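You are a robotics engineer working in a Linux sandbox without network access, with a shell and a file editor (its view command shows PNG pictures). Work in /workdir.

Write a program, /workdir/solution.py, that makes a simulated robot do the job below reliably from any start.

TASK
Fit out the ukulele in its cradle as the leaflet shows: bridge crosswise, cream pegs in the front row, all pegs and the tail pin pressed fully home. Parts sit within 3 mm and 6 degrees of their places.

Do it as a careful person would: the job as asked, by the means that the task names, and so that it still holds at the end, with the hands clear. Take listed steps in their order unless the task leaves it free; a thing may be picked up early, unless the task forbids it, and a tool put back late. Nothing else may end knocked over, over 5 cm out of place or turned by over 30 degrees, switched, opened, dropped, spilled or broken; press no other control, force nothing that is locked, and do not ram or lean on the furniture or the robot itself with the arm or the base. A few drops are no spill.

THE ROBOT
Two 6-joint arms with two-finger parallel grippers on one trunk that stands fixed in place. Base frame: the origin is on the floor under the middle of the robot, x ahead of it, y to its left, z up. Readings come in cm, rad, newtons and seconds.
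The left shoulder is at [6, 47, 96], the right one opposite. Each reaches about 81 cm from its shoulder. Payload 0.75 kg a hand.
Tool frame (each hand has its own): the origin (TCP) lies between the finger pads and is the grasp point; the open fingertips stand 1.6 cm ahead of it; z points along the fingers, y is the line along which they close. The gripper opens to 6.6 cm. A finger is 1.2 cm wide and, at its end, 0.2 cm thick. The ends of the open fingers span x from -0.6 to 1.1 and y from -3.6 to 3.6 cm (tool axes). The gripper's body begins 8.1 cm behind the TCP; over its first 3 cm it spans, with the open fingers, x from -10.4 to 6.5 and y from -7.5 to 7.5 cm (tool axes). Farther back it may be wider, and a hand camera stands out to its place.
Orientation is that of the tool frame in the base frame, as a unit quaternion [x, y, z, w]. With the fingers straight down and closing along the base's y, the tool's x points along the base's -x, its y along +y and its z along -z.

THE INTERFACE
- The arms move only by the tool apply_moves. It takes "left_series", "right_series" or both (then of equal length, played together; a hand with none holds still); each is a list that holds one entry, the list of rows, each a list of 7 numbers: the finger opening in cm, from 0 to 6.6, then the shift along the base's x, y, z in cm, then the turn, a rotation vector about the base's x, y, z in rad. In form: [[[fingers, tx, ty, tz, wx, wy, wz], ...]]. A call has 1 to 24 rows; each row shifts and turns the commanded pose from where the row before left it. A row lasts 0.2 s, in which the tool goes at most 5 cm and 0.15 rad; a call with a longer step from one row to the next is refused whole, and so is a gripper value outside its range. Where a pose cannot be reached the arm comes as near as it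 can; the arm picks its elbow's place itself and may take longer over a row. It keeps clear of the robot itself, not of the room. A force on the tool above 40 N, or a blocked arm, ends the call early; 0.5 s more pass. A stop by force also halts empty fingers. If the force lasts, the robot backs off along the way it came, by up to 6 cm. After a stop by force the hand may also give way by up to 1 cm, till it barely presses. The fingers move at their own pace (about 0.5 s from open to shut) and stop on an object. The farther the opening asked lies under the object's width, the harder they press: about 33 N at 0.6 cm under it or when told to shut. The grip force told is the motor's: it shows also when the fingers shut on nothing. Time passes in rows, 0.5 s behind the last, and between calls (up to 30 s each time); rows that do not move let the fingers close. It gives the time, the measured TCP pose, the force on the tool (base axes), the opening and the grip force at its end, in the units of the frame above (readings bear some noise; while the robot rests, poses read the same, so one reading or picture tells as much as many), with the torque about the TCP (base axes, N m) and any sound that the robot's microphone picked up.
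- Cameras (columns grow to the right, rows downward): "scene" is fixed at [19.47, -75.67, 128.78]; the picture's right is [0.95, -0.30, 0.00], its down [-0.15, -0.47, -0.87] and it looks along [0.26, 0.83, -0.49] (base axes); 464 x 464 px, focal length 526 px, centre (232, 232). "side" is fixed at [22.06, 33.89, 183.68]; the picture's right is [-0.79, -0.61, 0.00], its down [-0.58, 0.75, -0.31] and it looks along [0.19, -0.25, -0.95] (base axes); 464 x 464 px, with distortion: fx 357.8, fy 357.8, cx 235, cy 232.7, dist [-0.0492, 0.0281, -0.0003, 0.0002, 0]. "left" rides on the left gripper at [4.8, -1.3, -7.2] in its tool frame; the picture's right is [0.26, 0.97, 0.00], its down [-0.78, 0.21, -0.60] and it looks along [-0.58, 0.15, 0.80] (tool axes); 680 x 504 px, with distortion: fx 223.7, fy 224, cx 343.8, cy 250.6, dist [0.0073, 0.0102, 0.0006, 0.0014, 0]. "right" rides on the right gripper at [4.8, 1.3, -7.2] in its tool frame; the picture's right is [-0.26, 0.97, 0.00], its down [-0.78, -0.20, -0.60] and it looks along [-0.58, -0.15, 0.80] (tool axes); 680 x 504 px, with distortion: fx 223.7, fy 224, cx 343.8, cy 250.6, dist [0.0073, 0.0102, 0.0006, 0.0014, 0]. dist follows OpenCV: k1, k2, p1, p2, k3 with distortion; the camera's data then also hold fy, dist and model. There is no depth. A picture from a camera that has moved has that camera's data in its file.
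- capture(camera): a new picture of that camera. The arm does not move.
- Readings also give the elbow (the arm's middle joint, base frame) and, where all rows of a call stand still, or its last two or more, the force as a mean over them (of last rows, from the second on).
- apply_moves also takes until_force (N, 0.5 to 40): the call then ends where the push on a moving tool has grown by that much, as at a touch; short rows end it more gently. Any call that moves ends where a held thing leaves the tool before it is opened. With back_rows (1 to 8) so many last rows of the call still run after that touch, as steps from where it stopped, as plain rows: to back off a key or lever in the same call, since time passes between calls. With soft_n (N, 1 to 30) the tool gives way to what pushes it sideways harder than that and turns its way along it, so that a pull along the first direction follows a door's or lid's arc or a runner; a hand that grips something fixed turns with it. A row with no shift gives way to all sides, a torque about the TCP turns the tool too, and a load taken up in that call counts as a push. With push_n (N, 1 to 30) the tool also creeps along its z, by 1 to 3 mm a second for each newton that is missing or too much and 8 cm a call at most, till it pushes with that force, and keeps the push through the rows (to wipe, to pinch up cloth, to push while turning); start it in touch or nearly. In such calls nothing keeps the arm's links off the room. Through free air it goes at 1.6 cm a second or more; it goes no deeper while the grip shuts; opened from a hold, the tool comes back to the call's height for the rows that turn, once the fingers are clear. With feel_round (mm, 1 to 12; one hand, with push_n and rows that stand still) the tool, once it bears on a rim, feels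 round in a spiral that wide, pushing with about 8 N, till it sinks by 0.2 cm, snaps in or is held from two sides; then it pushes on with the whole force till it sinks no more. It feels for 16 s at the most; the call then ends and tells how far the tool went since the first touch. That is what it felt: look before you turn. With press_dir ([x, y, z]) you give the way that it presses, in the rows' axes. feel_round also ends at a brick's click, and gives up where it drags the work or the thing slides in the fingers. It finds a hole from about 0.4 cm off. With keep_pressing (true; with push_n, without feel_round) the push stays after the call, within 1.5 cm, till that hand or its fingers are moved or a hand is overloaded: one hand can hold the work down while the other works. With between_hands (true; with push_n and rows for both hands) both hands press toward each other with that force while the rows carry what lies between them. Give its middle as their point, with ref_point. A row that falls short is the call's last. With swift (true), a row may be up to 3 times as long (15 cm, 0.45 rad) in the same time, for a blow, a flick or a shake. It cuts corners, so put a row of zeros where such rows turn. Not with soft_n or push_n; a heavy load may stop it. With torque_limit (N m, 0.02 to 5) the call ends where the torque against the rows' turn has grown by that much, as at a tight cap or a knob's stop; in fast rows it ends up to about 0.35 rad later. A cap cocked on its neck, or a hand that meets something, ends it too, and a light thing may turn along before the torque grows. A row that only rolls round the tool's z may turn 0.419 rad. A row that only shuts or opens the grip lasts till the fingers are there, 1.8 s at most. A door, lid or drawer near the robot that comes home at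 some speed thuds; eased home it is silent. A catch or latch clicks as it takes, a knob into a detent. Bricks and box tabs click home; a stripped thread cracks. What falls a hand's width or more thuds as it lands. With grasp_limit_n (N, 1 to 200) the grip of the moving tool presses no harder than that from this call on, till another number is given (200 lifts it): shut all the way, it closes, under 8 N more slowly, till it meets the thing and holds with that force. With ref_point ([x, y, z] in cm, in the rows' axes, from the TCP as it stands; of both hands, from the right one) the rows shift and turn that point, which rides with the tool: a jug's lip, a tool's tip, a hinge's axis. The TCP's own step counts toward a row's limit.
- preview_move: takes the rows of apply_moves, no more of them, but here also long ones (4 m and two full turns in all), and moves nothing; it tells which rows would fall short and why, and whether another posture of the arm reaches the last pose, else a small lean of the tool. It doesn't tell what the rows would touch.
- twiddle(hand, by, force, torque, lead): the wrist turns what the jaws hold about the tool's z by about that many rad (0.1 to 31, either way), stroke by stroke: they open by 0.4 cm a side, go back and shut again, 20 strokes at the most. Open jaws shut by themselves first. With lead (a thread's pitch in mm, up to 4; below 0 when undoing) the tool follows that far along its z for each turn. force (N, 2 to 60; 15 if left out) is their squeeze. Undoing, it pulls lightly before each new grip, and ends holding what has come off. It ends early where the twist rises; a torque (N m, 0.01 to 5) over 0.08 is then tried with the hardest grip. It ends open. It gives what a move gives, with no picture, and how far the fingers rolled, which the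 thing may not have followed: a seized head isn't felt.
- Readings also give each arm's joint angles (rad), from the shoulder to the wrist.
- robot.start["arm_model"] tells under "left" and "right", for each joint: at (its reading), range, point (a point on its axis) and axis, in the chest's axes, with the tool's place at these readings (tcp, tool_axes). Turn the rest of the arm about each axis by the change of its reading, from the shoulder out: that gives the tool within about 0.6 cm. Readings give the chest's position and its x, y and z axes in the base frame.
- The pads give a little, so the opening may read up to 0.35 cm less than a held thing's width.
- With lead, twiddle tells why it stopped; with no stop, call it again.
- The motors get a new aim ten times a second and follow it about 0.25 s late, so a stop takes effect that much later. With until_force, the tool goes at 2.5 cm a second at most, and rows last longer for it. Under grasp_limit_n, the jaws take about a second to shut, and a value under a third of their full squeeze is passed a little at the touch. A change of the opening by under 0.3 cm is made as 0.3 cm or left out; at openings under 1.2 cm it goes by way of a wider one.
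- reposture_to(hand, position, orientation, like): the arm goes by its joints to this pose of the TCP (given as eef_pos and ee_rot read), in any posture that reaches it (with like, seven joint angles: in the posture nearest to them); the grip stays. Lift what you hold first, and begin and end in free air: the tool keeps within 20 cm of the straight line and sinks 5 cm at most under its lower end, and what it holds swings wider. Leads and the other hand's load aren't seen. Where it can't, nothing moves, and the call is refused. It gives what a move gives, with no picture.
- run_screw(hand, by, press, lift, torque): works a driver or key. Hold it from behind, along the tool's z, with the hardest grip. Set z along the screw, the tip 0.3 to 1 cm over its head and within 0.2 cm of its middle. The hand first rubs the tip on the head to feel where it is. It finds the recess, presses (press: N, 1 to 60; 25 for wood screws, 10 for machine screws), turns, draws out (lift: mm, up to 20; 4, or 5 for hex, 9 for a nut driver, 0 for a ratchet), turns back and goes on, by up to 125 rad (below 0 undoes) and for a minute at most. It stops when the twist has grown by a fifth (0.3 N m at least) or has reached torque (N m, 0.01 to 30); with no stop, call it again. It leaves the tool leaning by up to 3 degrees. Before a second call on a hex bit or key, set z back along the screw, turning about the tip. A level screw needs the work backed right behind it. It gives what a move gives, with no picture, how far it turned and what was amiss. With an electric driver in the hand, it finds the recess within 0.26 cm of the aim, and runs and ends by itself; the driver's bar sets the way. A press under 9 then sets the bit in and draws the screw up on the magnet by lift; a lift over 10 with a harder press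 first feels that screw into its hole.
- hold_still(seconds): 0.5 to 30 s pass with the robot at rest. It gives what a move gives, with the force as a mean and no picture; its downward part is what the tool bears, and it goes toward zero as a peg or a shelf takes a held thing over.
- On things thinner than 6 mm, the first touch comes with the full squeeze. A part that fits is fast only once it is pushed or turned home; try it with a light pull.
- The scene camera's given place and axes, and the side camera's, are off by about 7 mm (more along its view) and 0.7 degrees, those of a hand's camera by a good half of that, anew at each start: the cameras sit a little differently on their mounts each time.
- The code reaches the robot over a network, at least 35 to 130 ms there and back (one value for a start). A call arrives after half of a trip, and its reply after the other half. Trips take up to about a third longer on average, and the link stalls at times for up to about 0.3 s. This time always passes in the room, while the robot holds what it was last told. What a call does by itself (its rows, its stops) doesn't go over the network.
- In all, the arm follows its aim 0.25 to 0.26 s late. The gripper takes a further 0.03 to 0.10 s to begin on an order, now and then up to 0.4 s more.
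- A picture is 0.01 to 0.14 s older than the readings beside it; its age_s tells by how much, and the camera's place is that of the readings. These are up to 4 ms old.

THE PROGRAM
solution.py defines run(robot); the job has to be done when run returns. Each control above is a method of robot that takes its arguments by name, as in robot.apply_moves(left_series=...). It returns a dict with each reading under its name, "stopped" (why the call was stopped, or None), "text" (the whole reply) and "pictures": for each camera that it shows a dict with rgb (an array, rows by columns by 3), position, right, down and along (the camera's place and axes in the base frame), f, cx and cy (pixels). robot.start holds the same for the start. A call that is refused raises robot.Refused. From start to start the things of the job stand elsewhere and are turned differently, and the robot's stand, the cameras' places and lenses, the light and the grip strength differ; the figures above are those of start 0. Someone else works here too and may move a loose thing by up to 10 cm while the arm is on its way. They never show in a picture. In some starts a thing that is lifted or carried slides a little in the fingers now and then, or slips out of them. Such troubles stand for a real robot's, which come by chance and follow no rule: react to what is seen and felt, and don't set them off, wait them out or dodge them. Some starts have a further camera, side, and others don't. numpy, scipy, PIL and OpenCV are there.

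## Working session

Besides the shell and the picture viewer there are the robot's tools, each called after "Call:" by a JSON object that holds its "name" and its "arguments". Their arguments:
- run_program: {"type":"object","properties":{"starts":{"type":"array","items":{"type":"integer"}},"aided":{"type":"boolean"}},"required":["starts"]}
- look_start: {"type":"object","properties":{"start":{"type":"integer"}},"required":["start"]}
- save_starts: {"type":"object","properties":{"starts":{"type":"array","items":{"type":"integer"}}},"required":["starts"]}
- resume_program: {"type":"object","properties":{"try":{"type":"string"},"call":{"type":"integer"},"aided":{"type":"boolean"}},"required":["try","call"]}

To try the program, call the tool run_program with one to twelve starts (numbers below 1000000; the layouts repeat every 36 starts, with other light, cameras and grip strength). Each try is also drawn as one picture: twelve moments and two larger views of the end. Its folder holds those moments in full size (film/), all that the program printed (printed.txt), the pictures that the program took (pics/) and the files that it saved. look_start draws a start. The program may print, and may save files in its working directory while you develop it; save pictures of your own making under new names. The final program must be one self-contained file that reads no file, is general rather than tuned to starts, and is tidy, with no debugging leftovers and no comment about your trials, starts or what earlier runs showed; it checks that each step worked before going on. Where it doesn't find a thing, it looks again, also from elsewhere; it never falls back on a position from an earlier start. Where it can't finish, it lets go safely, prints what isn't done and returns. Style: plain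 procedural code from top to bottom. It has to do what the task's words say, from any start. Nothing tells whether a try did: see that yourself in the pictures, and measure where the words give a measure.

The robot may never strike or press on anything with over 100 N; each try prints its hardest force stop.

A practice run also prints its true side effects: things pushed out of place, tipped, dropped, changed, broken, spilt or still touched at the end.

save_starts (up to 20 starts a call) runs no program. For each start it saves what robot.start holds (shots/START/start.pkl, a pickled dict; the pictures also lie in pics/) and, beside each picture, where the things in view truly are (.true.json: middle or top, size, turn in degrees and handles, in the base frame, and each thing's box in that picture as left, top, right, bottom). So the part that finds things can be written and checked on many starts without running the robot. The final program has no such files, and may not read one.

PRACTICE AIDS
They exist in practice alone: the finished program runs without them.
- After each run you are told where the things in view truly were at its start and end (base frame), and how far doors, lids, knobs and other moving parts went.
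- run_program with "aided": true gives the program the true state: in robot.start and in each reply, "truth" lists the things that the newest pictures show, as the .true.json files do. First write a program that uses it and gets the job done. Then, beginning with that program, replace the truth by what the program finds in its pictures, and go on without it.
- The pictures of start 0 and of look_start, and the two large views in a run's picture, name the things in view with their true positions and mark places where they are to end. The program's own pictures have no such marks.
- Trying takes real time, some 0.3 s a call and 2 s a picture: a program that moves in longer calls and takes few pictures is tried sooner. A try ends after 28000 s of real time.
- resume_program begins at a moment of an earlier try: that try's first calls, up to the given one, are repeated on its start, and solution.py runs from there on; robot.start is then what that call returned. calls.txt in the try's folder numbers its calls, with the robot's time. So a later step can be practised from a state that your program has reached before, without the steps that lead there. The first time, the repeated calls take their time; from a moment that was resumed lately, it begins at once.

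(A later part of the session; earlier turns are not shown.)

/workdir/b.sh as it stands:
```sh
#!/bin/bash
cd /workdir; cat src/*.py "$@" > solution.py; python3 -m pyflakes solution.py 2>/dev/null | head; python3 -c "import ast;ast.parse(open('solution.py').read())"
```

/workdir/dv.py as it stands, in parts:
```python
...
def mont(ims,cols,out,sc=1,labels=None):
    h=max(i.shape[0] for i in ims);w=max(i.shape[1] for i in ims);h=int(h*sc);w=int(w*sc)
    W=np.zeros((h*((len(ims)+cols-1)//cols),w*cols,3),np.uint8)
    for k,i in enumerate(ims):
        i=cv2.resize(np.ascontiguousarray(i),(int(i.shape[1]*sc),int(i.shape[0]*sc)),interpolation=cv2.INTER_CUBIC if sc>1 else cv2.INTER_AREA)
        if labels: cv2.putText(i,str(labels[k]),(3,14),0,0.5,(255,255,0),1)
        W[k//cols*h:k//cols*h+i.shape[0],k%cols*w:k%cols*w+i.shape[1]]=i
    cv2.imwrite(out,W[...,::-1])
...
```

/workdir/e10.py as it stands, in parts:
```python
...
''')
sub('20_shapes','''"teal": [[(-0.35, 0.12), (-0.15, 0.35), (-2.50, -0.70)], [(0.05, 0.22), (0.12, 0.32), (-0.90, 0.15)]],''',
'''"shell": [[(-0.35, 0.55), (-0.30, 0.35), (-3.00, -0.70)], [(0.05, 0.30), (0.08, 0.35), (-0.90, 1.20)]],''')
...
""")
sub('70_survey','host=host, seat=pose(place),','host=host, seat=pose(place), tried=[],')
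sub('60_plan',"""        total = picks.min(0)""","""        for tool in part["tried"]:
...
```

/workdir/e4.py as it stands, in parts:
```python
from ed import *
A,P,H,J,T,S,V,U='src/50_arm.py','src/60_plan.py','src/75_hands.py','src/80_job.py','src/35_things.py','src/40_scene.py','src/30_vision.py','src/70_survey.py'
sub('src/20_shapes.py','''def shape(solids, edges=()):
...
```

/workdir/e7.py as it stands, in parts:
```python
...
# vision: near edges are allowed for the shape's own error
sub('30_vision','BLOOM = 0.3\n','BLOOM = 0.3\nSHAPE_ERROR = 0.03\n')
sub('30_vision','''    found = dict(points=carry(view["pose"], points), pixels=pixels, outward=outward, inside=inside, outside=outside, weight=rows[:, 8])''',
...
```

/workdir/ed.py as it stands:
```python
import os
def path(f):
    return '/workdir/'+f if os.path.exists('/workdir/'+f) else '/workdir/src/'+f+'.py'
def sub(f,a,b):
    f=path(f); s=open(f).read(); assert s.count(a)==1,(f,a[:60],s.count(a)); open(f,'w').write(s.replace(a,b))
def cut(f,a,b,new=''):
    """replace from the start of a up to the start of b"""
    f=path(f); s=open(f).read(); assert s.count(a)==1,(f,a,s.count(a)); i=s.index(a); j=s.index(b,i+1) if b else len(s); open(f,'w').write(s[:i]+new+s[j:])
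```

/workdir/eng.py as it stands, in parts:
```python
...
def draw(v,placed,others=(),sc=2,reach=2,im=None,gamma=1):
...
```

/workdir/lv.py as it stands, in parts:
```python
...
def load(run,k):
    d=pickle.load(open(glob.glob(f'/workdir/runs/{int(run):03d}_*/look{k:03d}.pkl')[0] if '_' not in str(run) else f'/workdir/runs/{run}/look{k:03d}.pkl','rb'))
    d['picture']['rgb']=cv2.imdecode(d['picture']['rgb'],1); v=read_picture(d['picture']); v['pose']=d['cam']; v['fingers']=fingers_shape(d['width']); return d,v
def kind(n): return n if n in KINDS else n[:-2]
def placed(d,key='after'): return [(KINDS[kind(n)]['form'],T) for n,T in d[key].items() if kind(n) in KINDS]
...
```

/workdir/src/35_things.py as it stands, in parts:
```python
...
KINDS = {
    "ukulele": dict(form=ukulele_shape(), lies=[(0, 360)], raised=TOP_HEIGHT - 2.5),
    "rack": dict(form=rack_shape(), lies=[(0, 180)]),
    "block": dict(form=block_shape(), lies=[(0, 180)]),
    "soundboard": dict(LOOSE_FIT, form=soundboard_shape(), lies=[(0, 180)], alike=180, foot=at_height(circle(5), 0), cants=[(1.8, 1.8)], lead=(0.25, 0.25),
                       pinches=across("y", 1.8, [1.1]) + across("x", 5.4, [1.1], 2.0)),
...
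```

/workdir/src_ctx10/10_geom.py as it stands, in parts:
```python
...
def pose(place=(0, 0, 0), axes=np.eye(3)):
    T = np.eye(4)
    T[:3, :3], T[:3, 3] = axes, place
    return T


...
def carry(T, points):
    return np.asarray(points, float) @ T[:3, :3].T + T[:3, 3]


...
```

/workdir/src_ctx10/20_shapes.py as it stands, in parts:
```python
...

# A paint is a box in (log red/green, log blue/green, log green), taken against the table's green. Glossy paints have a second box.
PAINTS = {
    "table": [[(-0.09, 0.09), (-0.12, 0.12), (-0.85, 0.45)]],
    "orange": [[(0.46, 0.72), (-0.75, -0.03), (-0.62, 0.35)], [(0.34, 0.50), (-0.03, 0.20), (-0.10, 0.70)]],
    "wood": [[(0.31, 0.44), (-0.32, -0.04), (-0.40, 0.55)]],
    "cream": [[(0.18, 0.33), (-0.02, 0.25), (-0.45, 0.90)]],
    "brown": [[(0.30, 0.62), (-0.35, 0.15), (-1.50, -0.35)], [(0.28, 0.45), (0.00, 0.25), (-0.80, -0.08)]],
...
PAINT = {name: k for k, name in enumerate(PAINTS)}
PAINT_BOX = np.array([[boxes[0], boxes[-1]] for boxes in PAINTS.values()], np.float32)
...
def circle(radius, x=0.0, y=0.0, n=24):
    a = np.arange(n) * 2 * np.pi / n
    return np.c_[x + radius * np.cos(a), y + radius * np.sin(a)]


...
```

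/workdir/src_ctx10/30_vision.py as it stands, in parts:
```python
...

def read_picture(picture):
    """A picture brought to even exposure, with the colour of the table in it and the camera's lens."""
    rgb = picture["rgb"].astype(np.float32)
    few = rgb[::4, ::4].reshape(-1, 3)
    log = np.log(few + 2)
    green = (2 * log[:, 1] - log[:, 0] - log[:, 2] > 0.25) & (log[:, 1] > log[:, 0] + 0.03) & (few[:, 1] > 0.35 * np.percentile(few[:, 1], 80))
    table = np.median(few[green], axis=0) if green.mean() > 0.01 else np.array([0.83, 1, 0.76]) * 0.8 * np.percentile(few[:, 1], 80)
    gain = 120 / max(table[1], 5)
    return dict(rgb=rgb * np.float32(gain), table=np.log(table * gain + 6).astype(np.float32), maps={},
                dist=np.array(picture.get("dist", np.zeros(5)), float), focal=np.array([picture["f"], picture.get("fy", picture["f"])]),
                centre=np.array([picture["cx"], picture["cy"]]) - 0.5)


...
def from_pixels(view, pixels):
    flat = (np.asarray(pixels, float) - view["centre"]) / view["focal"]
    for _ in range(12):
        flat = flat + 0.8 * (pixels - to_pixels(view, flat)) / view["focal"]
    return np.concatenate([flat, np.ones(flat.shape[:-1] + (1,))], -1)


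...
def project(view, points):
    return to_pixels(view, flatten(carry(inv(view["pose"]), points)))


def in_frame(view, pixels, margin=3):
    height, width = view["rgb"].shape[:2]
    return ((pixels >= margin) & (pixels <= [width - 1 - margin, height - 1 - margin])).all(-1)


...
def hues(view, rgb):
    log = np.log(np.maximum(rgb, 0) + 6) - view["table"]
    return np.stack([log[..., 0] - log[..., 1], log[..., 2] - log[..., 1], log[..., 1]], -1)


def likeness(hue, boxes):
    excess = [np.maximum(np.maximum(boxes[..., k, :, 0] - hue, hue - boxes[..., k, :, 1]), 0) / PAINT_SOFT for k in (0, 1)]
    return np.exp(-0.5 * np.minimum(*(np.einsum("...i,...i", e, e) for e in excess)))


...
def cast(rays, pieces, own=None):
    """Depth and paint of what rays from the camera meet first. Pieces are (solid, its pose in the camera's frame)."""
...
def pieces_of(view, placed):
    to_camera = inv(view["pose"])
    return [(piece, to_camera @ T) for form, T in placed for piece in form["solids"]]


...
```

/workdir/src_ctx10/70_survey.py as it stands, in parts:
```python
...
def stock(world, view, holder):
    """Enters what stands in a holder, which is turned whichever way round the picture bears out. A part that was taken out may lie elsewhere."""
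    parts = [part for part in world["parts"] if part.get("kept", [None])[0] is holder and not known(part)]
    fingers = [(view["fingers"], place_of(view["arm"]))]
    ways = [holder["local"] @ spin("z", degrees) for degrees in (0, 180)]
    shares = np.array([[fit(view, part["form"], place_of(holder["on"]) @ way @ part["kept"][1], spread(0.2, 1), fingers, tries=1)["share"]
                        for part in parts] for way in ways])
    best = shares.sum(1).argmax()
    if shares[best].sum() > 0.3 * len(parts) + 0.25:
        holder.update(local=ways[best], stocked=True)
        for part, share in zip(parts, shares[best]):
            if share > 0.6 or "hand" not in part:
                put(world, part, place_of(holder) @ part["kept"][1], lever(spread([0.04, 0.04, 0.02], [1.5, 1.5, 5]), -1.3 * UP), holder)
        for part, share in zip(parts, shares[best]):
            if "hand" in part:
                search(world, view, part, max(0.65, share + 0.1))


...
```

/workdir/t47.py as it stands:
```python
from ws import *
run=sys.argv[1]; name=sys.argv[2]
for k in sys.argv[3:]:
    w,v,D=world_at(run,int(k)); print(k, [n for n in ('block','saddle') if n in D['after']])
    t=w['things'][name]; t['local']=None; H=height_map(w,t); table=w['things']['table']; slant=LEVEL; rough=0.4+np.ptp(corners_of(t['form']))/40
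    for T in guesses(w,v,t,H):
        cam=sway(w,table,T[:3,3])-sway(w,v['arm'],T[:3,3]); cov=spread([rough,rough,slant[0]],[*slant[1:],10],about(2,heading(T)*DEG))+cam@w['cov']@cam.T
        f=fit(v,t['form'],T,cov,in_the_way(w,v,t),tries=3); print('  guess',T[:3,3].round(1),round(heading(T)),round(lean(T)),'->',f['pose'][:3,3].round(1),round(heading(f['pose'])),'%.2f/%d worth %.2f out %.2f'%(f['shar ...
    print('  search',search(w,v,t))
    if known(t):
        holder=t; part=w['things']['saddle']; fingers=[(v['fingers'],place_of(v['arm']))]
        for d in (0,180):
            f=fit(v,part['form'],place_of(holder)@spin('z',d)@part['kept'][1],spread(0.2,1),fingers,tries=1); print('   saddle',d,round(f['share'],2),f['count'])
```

```bash
cd /workdir; python3 t50.py; python3 t50.py 44 49 23 32 6 | head -2
```

```text
bright L lo 153:89 10:98 107:98 118:100 | med 120 | hi 142:158 109:166 115:169 44:170 23:174
bright R lo 130:87 116:91 104:93 133:94 | med 112 | hi 23:142 17:143 144:146 142:146 135:149
rg L lo 116:-0.276 23:-0.239 16:-0.235 5:-0.233 | med -0.172 | hi 142:-0.107 146:-0.101 33:-0.0979 138:-0.097 14:-0.08
rg R lo 136:-0.303 16:-0.267 31:-0.266 5:-0.261 | med -0.181 | hi 13:-0.128 143:-0.118 134:-0.106 146:-0.0953 33:-0.08
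bg L lo 149:-0.379 33:-0.376 44:-0.374 148:-0.361 | med -0.294 | hi 3:-0.229 150:-0.216 109:-0.214 23:-0.21 18:-0.179
bg R lo 33:-0.379 44:-0.365 125:-0.351 2:-0.349 | med -0.281 | hi 150:-0.196 23:-0.194 131:-0.192 18:-0.172 136:-0.151
noise L lo 6:0.564 20:0.597 39:0.608 15:0.647 | med 1.04 | hi 36:1.97 143:2.08 16:2.15 104:2.23 29:2.28
noise R lo 4:0.552 126:0.593 148:0.621 132:0.624 | med 1.1 | hi 12:2.02 10:2.03 130:2.12 122:2.15 107:2.21
sharp L lo 104:1.36 123:1.4 133:1.41 152:1.42 | med 1.63 | hi 113:1.77 13:1.77 115:1.78 49:1.8 108:1.8
sharp R lo 100:1.39 150:1.39 124:1.41 101:1.42 | med 1.58 | hi 104:1.79 130:1.79 109:1.79 152:1.79 15:1.83
bright L lo 32:126 6:139 49:154 44:170 | med 154 | hi 32:126 6:139 49:154 44:170 23:174
bright R lo 32:121 6:133 44:134 49:139 | med 134 | hi 32:121 6:133 44:134 49:139 23:142
```

```bash
cd /workdir; cat > t51.py <<'E'
"""hue samples of each paint at known places"""
from lv import *
import os
S={}
rng=np.random.default_rng(0)
for d in sorted(sum((glob.glob('runs/%03d_start*'%int(r)) for r in sys.argv[1:]),[])):
    run=d[5:]; n=len(glob.glob(d+'/look*.pkl'))
    for k in list(range(0,10))+list(range(10,min(n-1,200),5)):
        D,v=load(run,k); A=dict(D['after'])
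        if run=='027_start44': A['block']=pose([44,40.5,74.05]); A['saddle']=pose([44,43.5,74.55])
        pl=[(KINDS[kind(n)]['form'],T) for n,T in A.items() if kind(n) in KINDS]+[(v['fingers'],A[D['hand']])]
        px=np.stack(np.meshgrid(np.arange(6,674,4),np.arange(6,498,4)),-1).reshape(-1,2).astype(float)
        P=pieces_of(v,pl); dep,paint=cast(from_pixels(v,px),P); ok=np.isfinite(dep)&(dep<40)&(paint!=PAINT['black'])
        px,paint=px[ok],paint[ok]; ok=np.ones(len(px),bool)
        for o in ((3,0),(-3,0),(0,3),(0,-3)): ok&=cast(from_pixels(v,px+o),P)[1]==paint
        px,paint=px[ok].astype(int),paint[ok]; hue=hues(v,cv2.GaussianBlur(v['rgb'],(0,0),0.7))[px[:,1],px[:,0]]; raw=D['picture']['rgb'][px[:,1],px[:,0]]
        for p in set(paint):
            r=rng.permutation(np.flatnonzero(paint==p))[:40]; S.setdefault(list(PAINTS)[p],[]).append(np.c_[hue[r],raw[r],np.full(len(r),int(run.split('start')[1]))])
pickle.dump({k:np.vstack(s) for k,s in S.items()},open('hues.pkl','wb'))
E
time python3 t51.py 21 22 27; cat > t52.py <<'E'
from lv import *
S=pickle.load(open('hues.pkl','rb')); ims=[]
for n in ('wood','cream','brass','orange'):
    s=S[n]; 
    for lo,hi in ((0,235),(235,256)):
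        r=s[(s[:,3]>=lo)&(s[:,3]<hi)]; im=np.full((380,380,3),255,np.uint8); f=lambda a,b:(int((a+0.1)/1.1*380),int((0.5-b)/2*380))
        for a in np.arange(0,1,0.2): cv2.line(im,f(a,0.5),f(a,-1.5),(220,220,220))
        for b in np.arange(-1.5,0.5,0.25): cv2.line(im,f(-0.1,b),f(1,b),(220,220,220))
        for x in r[:12000]: cv2.circle(im,f(x[0],x[1]),0,(255,0,0) if x[2]>0.15 else (0,0,255))
        for box in PAINTS[n]: cv2.rectangle(im,f(box[0][0],box[1][0]),f(box[0][1],box[1][1]),(0,160,0))
        ims.append(im); print(n,lo,len(r),'like>.5: %.2f'%(likeness(r[:,:3],PAINT_BOX[PAINT[n]])>0.5).mean(), np.percentile(r[:,2],[1,10,50,90,99]).round(2))
mont(ims,4,'/workdir/v/a.png',1)
E
rm -f v/a.png; python3 t52.py
```

```text
wood 0 32747 like>.5: 0.94 [-0.83 -0.28  0.23  0.46  0.6 ]
wood 235 4782 like>.5: 0.84 [0.14 0.26 0.4  0.56 0.65]
cream 0 21935 like>.5: 0.96 [-0.95 -0.31  0.14  0.47  0.65]
cream 235 1408 like>.5: 0.98 [0.22 0.38 0.55 0.67 0.73]
brass 0 5432 like>.5: 0.94 [-1.86 -0.87 -0.4   0.13  0.44]
brass 235 128 like>.5: 0.71 [0.05 0.15 0.42 0.68 0.83]
orange 0 46126 like>.5: 0.93 [-1.5  -0.63 -0.24  0.05  0.31]
orange 235 420 like>.5: 0.98 [-0.17 -0.13 -0.02  0.39  0.62]
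real	1m6.056s
user	1m55.759s
sys	0m3.855s
```

View /workdir/v/a.png

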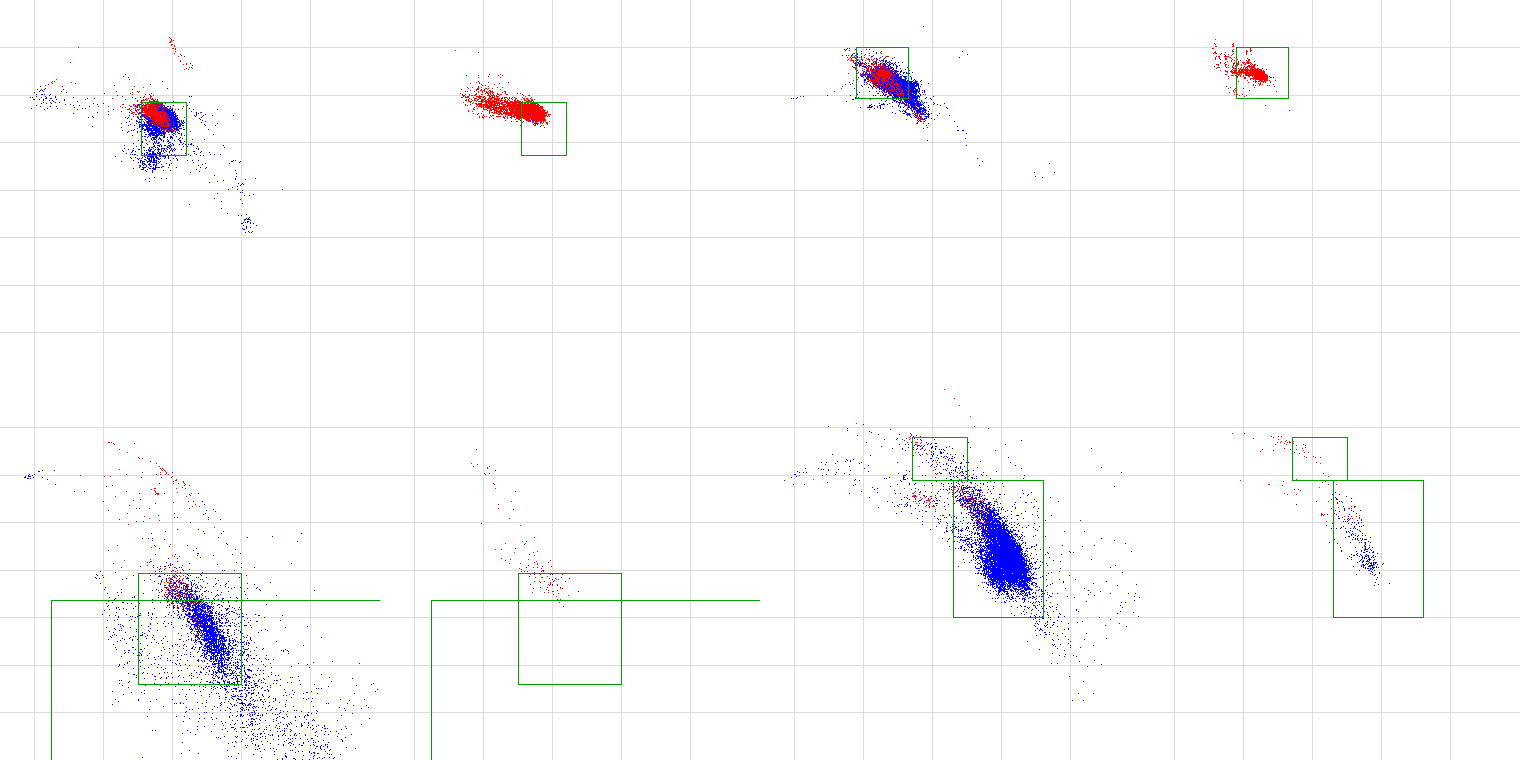

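```bash
cd /workdir; python3 - <<'E'
from ed import *
sub('30_vision','''    gain = 120 / max(table[1], 5)
''','''    gain = 120 / max(table[1], 5)
    restore_red(rgb, table)
''')
sub('30_vision','''def read_picture(picture):''','''def restore_red(rgb, table):
    """Gives burnt-out pixels the red that the warm paints of the job have for their green and blue."""
    green, blue = ((rgb[..., k] + 1) / table[k] for k in (1, 2))
    due = 1.39 * table[0] * green * np.sqrt(green / blue)
    rgb[..., 0] += np.clip((rgb[..., 0] - 228) / 12, 0, 1) * np.clip(due - rgb[..., 0], 0, 80)


def read_picture(picture):''')
E
./b.sh dev/hooks.py; cat eng.py | head -12; python3 t47.py 027_start49 block 2 44 46 | grep -v "worth 0.[0-2]"; python3 t47.py 027_start44 block 2 | grep -v "worth 0.[0-2]"; python3 t47.py 021_start23 block 2 | grep -v "worth 0.[0-2]"
```

```text
import sys,glob,time; sys.path.insert(0,'/workdir')
for _f in sorted(glob.glob('/workdir/src/[0-7]*.py')): exec(compile(open(_f).read(),_f,'exec'))
from dv import *
np.set_printoptions(precision=3,suppress=True,linewidth=170)
def vw(p):
    v=read_picture(p); R,t=camof(p); u,_,w=np.linalg.svd(R); v['pose']=pose(t,u@w); return v
def draw(v,placed,others=(),sc=2,reach=2,im=None,gamma=1):
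    if im is None: im=cv2.resize((255*(v["rgb"]/255)**gamma).clip(0,255).astype(np.uint8),None,fx=sc,fy=sc,interpolation=cv2.INTER_CUBIC)
    s=edge_samples(v,placed,others,step=max(1.2,5/sc))
    if len(s['pixels']):
        o,q=find_edges(v,s,reach)
        for p,oo,qq in zip(s['pixels'],o,q):
2 []
  search False
44 []
  guess [45.4 40.6 74. ] 10 0 -> [45.2 41.  74. ] -1 0.68/114 worth 0.68 out 0.55
  guess [45.4 41.  74. ] -50 0 -> [45.2 41.  74. ] -1 0.67/110 worth 0.67 out 0.55
  guess [44.6 39.8 74. ] -50 0 -> [45.2 41.  74. ] -1 0.69/115 worth 0.69 out 0.55
  search True
   saddle 0 0.66 25
   saddle 180 0.35 13
46 []
  guess [45.  40.6 74. ] -10 0 -> [45.3 41.2 73.9] -3 0.60/57 worth 0.60 out 0.43
  guess [43.8 41.4 74. ] -30 0 -> [45.3 41.2 73.9] -2 0.64/59 worth 0.64 out 0.42
  guess [45.4 42.6 74. ] -90 0 -> [47.3 41.5 74. ] -90 0.69/34 worth 0.47 out 0.00
  search False
2 []
  guess [44.2 40.2 74.1] 10 0 -> [44.1 40.6 74. ] 0 0.95/139 worth 0.95 out 0.97
  search True
   saddle 0 0.63 24
   saddle 180 0.38 14
2 []
  guess [44.2 40.2 74.1] 10 0 -> [44.  40.4 74.1] 0 0.95/139 worth 0.95 out 0.87
  search True
   saddle 0 0.73 27
   saddle 180 0.39 14
```

```bash
cd /workdir; python3 - <<'E'
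import sys; sys.argv=['x']
from lv import *
B=pose([45.2,41,74]); 
for k in (0,1,2,44,45,46,47,54,55,56):
    D,v=load('027_start49',k); p=carry(B,[(x,y,1.02) for x,y in ((-2.4,0),(0,0),(2.4,0),(0,-1.5),(0,1.5))]); px=project(v,p)
    if in_frame(v,px).all():
        px=px.round().astype(int); raw=cv2.blur(D['picture']['rgb'],(3,3))[px[:,1],px[:,0]]; hue=hues(v,cv2.blur(v['rgb'],(3,3)))[px[:,1],px[:,0]]
        print(k,np.percentile(D['picture']['rgb'].reshape(-1,3),99.9,axis=0),raw[:3].tolist(),hue[:3].round(2).tolist())
E
```

```text
2 [246. 235. 220.] [[234, 228, 179], [236, 221, 164], [139, 153, 115]] [[0.20999999344348907, 0.029999999329447746, 0.25], [0.2800000011920929, -0.019999999552965164, 0.2199999988079071], [0.009999999776482582, -0.009999999776482582, -0.12999999523162842]]
44 [255.    255.    239.281] [[254, 251, 206], [255, 243, 183], [254, 241, 180]] [[0.2800000011920929, 0.07000000029802322, 0.27000001072883606], [0.3199999928474426, -0.009999999776482582, 0.23000000417232513], [0.33000001311302185, -0.019999999552965164, 0.23000000417232513]]
46 [255. 246. 216.] [[247, 245, 203], [246, 240, 185], [95, 77, 62]] [[0.2800000011920929, 0.07999999821186066, 0.27000001072883606], [0.3100000023841858, 0.019999999552965164, 0.25], [0.30000001192092896, 0.05999999865889549, -0.8100000023841858]]
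54 [255. 255. 247.] [[254, 254, 225], [255, 254, 198], [254, 248, 187]] [[0.25, 0.14000000059604645, 0.23999999463558197], [0.3100000023841858, 0.019999999552965164, 0.23999999463558197], [0.33000001311302185, -0.019999999552965164, 0.2199999988079071]]
56 [255. 255. 236.] [[255, 255, 204], [254, 248, 183], [255, 253, 187]] [[0.28999999165534973, 0.05000000074505806, 0.23000000417232513], [0.33000001311302185, -0.029999999329447746, 0.20999999344348907], [0.33000001311302185, -0.019999999552965164, 0.2199999988079071]]
```

```bash
cd /workdir; python3 - <<'E'
from ed import *
sub('30_vision','''    restore_red(rgb, table)
''','')
s=open('src/30_vision.py').read(); a=s.index('def restore_red'); b=s.index('def read_picture'); open('src/30_vision.py','w').write(s[:a]+s[b:])
sub('20_shapes','''"wood": [[(0.31, 0.44), (-0.32, -0.04), (-0.40, 0.55)]],''','''"wood": [[(0.31, 0.44), (-0.32, -0.04), (-0.40, 0.55)], [(0.13, 0.33), (-0.12, 0.06), (0.20, 0.70)]],''')
sub('20_shapes','''"cream": [[(0.18, 0.33), (-0.02, 0.25), (-0.45, 0.90)]],''','''"cream": [[(0.18, 0.33), (-0.02, 0.25), (-0.45, 0.90)], [(0.12, 0.20), (0.14, 0.32), (0.15, 0.90)]],''')
sub('20_shapes','Glossy paints have a second box.','A second box is for gloss or glare.')
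E
python3 t47.py 027_start49 block 2 44 46 54 56 | grep -v "worth 0.[0-4]" | uniq -w 8; python3 t47.py 027_start44 block 2 196 | grep -v "worth 0.[0-4]"; python3 t47.py 021_start23 block 2 | grep -v "worth 0.[0-4]"
```

```text
2 []
  guess [44.2 40.6 74.1] 10 0 -> [43.9 40.9 74.1] 0 0.96/147 worth 0.96 out 0.94
  search True
   saddle 0 0.74 29
44 []
  guess [45.4 40.6 74. ] 10 0 -> [45.2 41.  74. ] -1 0.96/145 worth 0.96 out 0.94
  search True
   saddle 0 0.74 28
46 []
  guess [44.2 40.6 74. ] -10 0 -> [45.6 41.1 73.9] -1 0.88/77 worth 0.88 out 0.86
  search True
   saddle 0 0.53 17
54 []
  search False
56 []
  guess [45.4 40.6 74. ] 10 0 -> [45.3 41.  73.9] -3 0.78/90 worth 0.78 out 0.84
  search True
   saddle 0 0.88 14
2 []
  guess [44.2 40.2 74.1] 10 0 -> [44.1 40.6 74.1] 0 0.95/141 worth 0.95 out 0.98
  search True
   saddle 0 0.55 21
   saddle 180 0.38 14
196 ['block']
  search False
2 []
  guess [44.2 40.2 74.1] 10 0 -> [44.  40.4 74.1] 0 0.96/141 worth 0.96 out 0.98
  search True
   saddle 0 0.73 27
   saddle 180 0.39 14
```

```bash
cd /workdir; python3 t47.py 027_start49 block 54; python3 t47.py 027_start44 block 196; rm -f v/a.png;  python3 - <<'E'
import sys; sys.argv=['x']
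from lv import *
ims=[]
for run,k in (('027_start49',54),('027_start44',196),('027_start44',195)):
    D,v=load(run,k); ims.append(draw(v,placed(D),sc=1,gamma=0.8)[::-1,::-1]); print(D['after'].get('block',np.eye(4))[:3,3])
mont(ims,3,'/workdir/v/a.png',0.85)
E
```

```text
54 []
  guess [53.4 23.  74. ] -90 0 -> [57.3 23.7 74.1] -91 0.50/19 worth 0.19 out 0.23
  guess [53.8 24.6 74. ] 30 0 -> [56.2 22.3 74.3] 26 0.25/7 worth 0.04 out 0.19
  guess [53.8 21.4 74. ] -10 0 -> [56.8 20.6 74.2] 22 0.40/12 worth 0.10 out 0.40
  guess [53.4 23.  74. ] -30 0 -> [56.8 24.3 74. ] -25 0.26/9 worth 0.05 out 0.24
  guess [53.8 24.6 74. ] -50 0 -> [56.8 24.4 74.2] -25 0.27/9 worth 0.05 out 0.25
  search False
196 ['block']
  guess [59.8 32.6 74. ] -90 0 -> [63.7 30.7 74.2] -101 0.30/14 worth 0.09 out 0.20
  search False
[0. 0. 0.]
[40.633 10.147 74.036]
[40.633 10.147 74.035]
```

View /workdir/v/a.png

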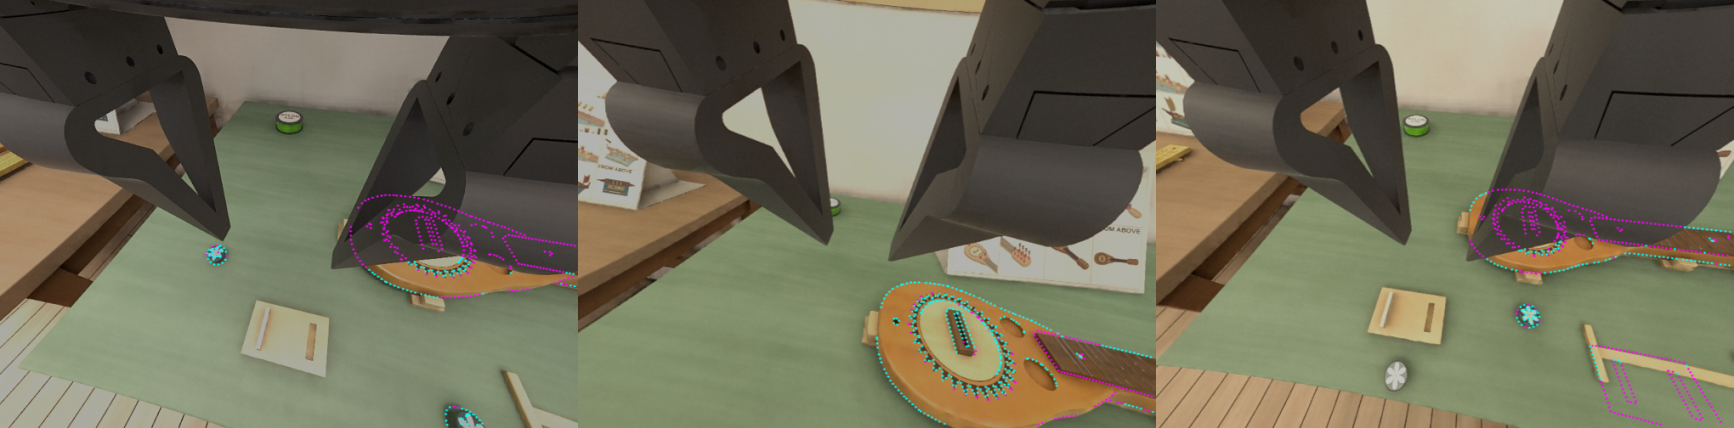

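```bash
cd /workdir; python3 - <<'E'
from ed import *
sub('30_vision','''    gain = 120 / max(table[1], 5)
''','''    gain = 120 / max(table[1], 5)
    restore_red(rgb, table + 1)
''')
sub('30_vision','''def read_picture(picture):''','''def restore_red(rgb, table):
    """Gives burnt-out pixels the red that the warm paints of the job have for their green and blue."""
    red, green, blue = np.moveaxis((rgb + 1) / table, -1, 0)
    ceiling = max(np.percentile(red[::4, ::4], 99.8), 1.3)
    burnt = np.clip((red / ceiling - 0.91) / 0.04, 0, 1) * (red > 1.07 * green)
    rgb[..., 0] += burnt * np.clip(1.37 * green * np.sqrt(green / blue) - red, 0, 0.4) * table[0]


def read_picture(picture):''')
sub('20_shapes','''[(0.13, 0.33), (-0.12, 0.06), (0.20, 0.70)]]''','''[(0.22, 0.34), (-0.10, 0.06), (0.18, 0.70)]]''')
sub('20_shapes',''', [(0.12, 0.20), (0.14, 0.32), (0.15, 0.90)]],''','''],''')
E
python3 t47.py 027_start49 block 2 44 46 54 56 | grep -v "worth 0.[0-4]" | uniq -w 8; python3 t47.py 027_start44 block 2 195 | grep -v "worth 0.[0-4]"; python3 t47.py 021_start23 block 2 | grep -v "worth 0.[0-4]"; time python3 t35.py reg 027_start{28,30,44,49,51,52,59,67,72,73} 022_start32 021_start23 | tr '\n' ';' | sed 's/;start/\n/g' | grep -E "MISS| [1-9]\.[0-9] c|c0\.[0-4]"
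```

```text
2 []
  guess [44.2 40.6 74.1] 10 0 -> [43.9 40.9 74. ] 0 0.95/143 worth 0.95 out 0.98
  search True
   saddle 0 0.45 17
44 []
  guess [45.4 40.6 74. ] 10 0 -> [45.2 41.  74. ] -1 0.95/145 worth 0.95 out 0.97
  search True
   saddle 0 0.42 16
46 []
  guess [44.6 41.  74. ] -10 0 -> [45.7 41.2 73.8] -1 0.83/72 worth 0.83 out 0.88
  search True
   saddle 0 0.41 13
54 []
  guess [45.4 40.6 74. ] 10 0 -> [45.  40.9 74. ] -1 0.96/191 worth 0.96 out 0.80
  search True
   saddle 0 0.89 39
56 []
  guess [45.  40.6 74. ] 10 0 -> [45.1 41.  73.9] -1 0.80/93 worth 0.80 out 0.83
  search True
   saddle 0 0.38 6
2 []
  guess [44.2 40.2 74.1] 10 0 -> [44.1 40.6 74. ] 0 0.95/140 worth 0.95 out 1.00
  search True
   saddle 0 0.63 24
   saddle 180 0.38 14
195 ['block']
  guess [44.2 40.2 74. ] 10 0 -> [44.1 40.3 74.1] -1 0.95/143 worth 0.95 out 0.99
  guess [42.6 40.2 74. ] -30 0 -> [44.1 40.3 74.1] -1 0.94/142 worth 0.94 out 0.99
  guess [45. 39. 74.] -30 0 -> [44.1 40.3 74.1] -1 0.95/143 worth 0.95 out 0.99
  guess [44.2 40.2 74. ] -50 0 -> [44.1 40.3 74.1] -1 0.95/143 worth 0.95 out 0.99
  search True
   saddle 0 0.59 23
   saddle 180 0.39 15
2 []
  guess [44.2 40.2 74.1] 10 0 -> [44.  40.4 74.1] 0 0.96/142 worth 0.96 out 1.00
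  search True
   saddle 0 0.73 27
   saddle 180 0.39 14
44 3  blo 0.0 c0.45
52 0  rac 0.0 c1.00 sou 0.0 c0.82 fre 0.1 c0.95 med 0.0 c0.41
59 0  sou 0.1 c0.96 fre MISS c0.94
67 0  sou 0.0 c0.99 med 7.3 c0.65 med 0.1 c0.48
23 0  sou 1.6 c0.92 fre 0.0 c0.92 med 0.1 c0.71
real	0m45.420s
user	0m50.624s
sys	0m0.476s
```

```bash
cd /workdir; python3 - <<'E'
from ed import *
sub('30_vision','''np.clip(1.37 * green * np.sqrt(green / blue) - red, 0, 0.4)''','''np.maximum(green * np.minimum(1.55 * (green / blue) ** 1.5, 1.5) - red, 0)''')
sub('20_shapes','''[(0.22, 0.34), (-0.10, 0.06), (0.18, 0.70)]]''','''[(0.30, 0.42), (-0.10, 0.07), (0.18, 0.70)]]''')
E
python3 t47.py 027_start49 block 2 44 46 54 56 | grep -v "worth 0.[0-4]" | uniq -w 8; python3 t47.py 027_start44 block 2 195 | grep -v "worth 0.[0-4]"| uniq -w 8; python3 t47.py 021_start23 block 2 | grep -v "worth 0.[0-4]"; python3 t47.py 022_start32 block 2 | grep -v "worth 0.[0-4]";  python3 t47.py 027_start72 block 2 | grep -v "worth 0.[0-4]"
```

```text
2 []
  guess [44.2 40.6 74.1] 10 0 -> [43.9 40.9 74. ] 0 0.94/138 worth 0.94 out 0.93
  search True
   saddle 0 0.82 31
44 []
  guess [45.4 40.6 74. ] 10 0 -> [45.2 41.  74. ] -1 0.94/141 worth 0.94 out 0.94
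  search True
   saddle 0 0.79 30
46 []
  guess [44.6 41.  74. ] -10 0 -> [45.7 41.2 73.8] -1 0.83/72 worth 0.83 out 0.78
  search True
   saddle 0 0.47 15
54 []
  guess [45.  40.6 74. ] 10 0 -> [45.  40.9 74. ] -1 0.63/143 worth 0.63 out 0.61
  search False
56 []
  guess [45.  40.6 74. ] 10 0 -> [45.1 41.  73.9] -1 0.83/95 worth 0.83 out 0.86
  search True
   saddle 0 1.0 16
2 []
  guess [44.2 40.2 74.1] 10 0 -> [44.1 40.6 74. ] 0 0.95/139 worth 0.95 out 1.00
  search True
   saddle 0 0.68 26
195 ['block']
  guess [44.2 40.2 74. ] 10 0 -> [44.1 40.4 74. ] -1 0.94/142 worth 0.94 out 0.98
  search True
   saddle 0 0.59 23
2 []
  guess [44.2 40.2 74.1] 10 0 -> [44.  40.4 74.1] 0 0.95/138 worth 0.95 out 1.00
  search True
   saddle 0 0.81 30
   saddle 180 0.0 0
2 []
  guess [44.6 40.6 74. ] 10 0 -> [44.4 41.1 74. ] 0 0.95/141 worth 0.95 out 1.00
  search True
   saddle 0 0.87 33
   saddle 180 0.11 4
2 ['block', 'saddle']
  guess [44.2 40.6 74. ] 10 0 -> [44.2 41.  74. ] 0 0.98/139 worth 0.98 out 0.99
  guess [45.  41.8 74. ] 30 0 -> [44.2 41.  73.9] 0 0.98/139 worth 0.98 out 0.99
  search True
   saddle 0 0.63 24
   saddle 180 0.03 1
```

```bash
cd /workdir; python3 - <<'E'
from ed import *
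sub('20_shapes','''[(0.30, 0.42), (-0.10, 0.07), (0.18, 0.70)]]''','''[(0.26, 0.42), (-0.10, 0.09), (0.18, 0.70)]]''')
sub('70_survey','0.3 * len(parts) + 0.25','0.3 * len(parts) + 0.15')
E
python3 t47.py 027_start49 block 54 | grep -v "worth 0.[0-4]" | uniq -w 8; python3 ws.py 027_start59 fretboard 0; python3 t35.py reg 027_start{28,30,44,49,51,52,59,67,72,73} 022_start32 021_start23 | tr '\n' ';' | sed 's/;start/\n/g' | grep -E "MISS| [1-9]\.[0-9] c|c0\.[0-4]"; python3 t35.py ghost
```

```text
54 []
  guess [45.4 40.6 74. ] 10 0 -> [45.  40.9 74. ] -1 0.82/174 worth 0.82 out 0.74
  search True
   saddle 0 0.64 29
0
  guess [72.  25.8 74.5] -46 0 -> [71.7 25.6 74.3] -49 0.15/9 worth 0.01
  guess [43.8  3.  74.5] 13 0 -> [43.2  4.7 73.7] 9 0.48/130 worth 0.48
  guess [72.  25.8 74.5] -90 0 -> [69.3 25.7 73.4] -102 0.27/25 worth 0.07
  guess [72.  25.8 74.5] 86 0 -> [69.5 25.5 73.4] 77 0.24/23 worth 0.05
  guess [61.8 -2.4 74.5] 28 0 -> [63.5 -7.2 76.1] 46 0.14/5 worth 0.01
44 3  blo 0.0 c0.46
52 0  rac 0.0 c1.00 sou 0.0 c0.82 fre 0.1 c0.95 med 0.0 c0.41
59 0  sou 0.2 c0.96 fre MISS c0.94
67 0  sou 0.1 c0.99 med 0.0 c0.65 med 0.1 c0.48
23 0  sou 1.6 c0.93 fre 0.0 c0.92 med 0.1 c0.71
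021_start19 48 True [ 55.81 -24.58  77.27] 0 True 0.93
021_start19 52 False
021_start19 54 True [ 55.76 -24.58  77.28] 0 True 0.85
021_start19 55 False
021_start19 70 True [ 55.54 -24.49  77.78] 0 False 0.79
021_start19 73 True [ 55.76 -24.58  77.26] 1 True 0.96
021_start19 80 False
021_start19 82 True [ 55.73 -24.59  77.27] 0 True 0.86
021_start19 83 False
021_start14 75 True [59.03 -1.29 77.14] 0 True 0.96
021_start14 76 True [59.06 -1.32 77.14] 0 True 0.88
021_start14 79 True [58.9  -1.39 77.17] 0 True 0.97
021_start14 82 True [58.98 -1.31 77.22] 0 True 0.95
021_start19 128 False
021_start19 129 False
021_start19 130 False
021_start19 131 False
021_start19 132 False
```

```bash
cd /workdir; ./b.sh dev/hooks.py; python3 t5.py 0 1 2>&1 | tail -12
```

```text
0: sou l0.0/13w1.8  fre l11.1/34  nut l167.9/1w0.8  sad l1.9/11w0.4  tai r169.4/5  med l1.1/29  med l0.2/14  bla r0.4/30  bla r0.2/25  bla r0.1/20  bla r0.1/20  cre r0.1/20  cre r0.0/15  cre r0.0/10  cre r0.0/10   2.9
1: sou l1.0/23w1.8  fre l7.1/34  nut l167.8/6w0.8  sad l1.9/11w0.4  tai r169.5/5  med l0.8/29  med l0.3/14  bla r0.4/30  bla r0.2/25  bla r0.1/20  bla r0.1/20  cre r0.1/20  cre r0.0/15  cre r0.0/10  cre r0.0/10   3.0
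```

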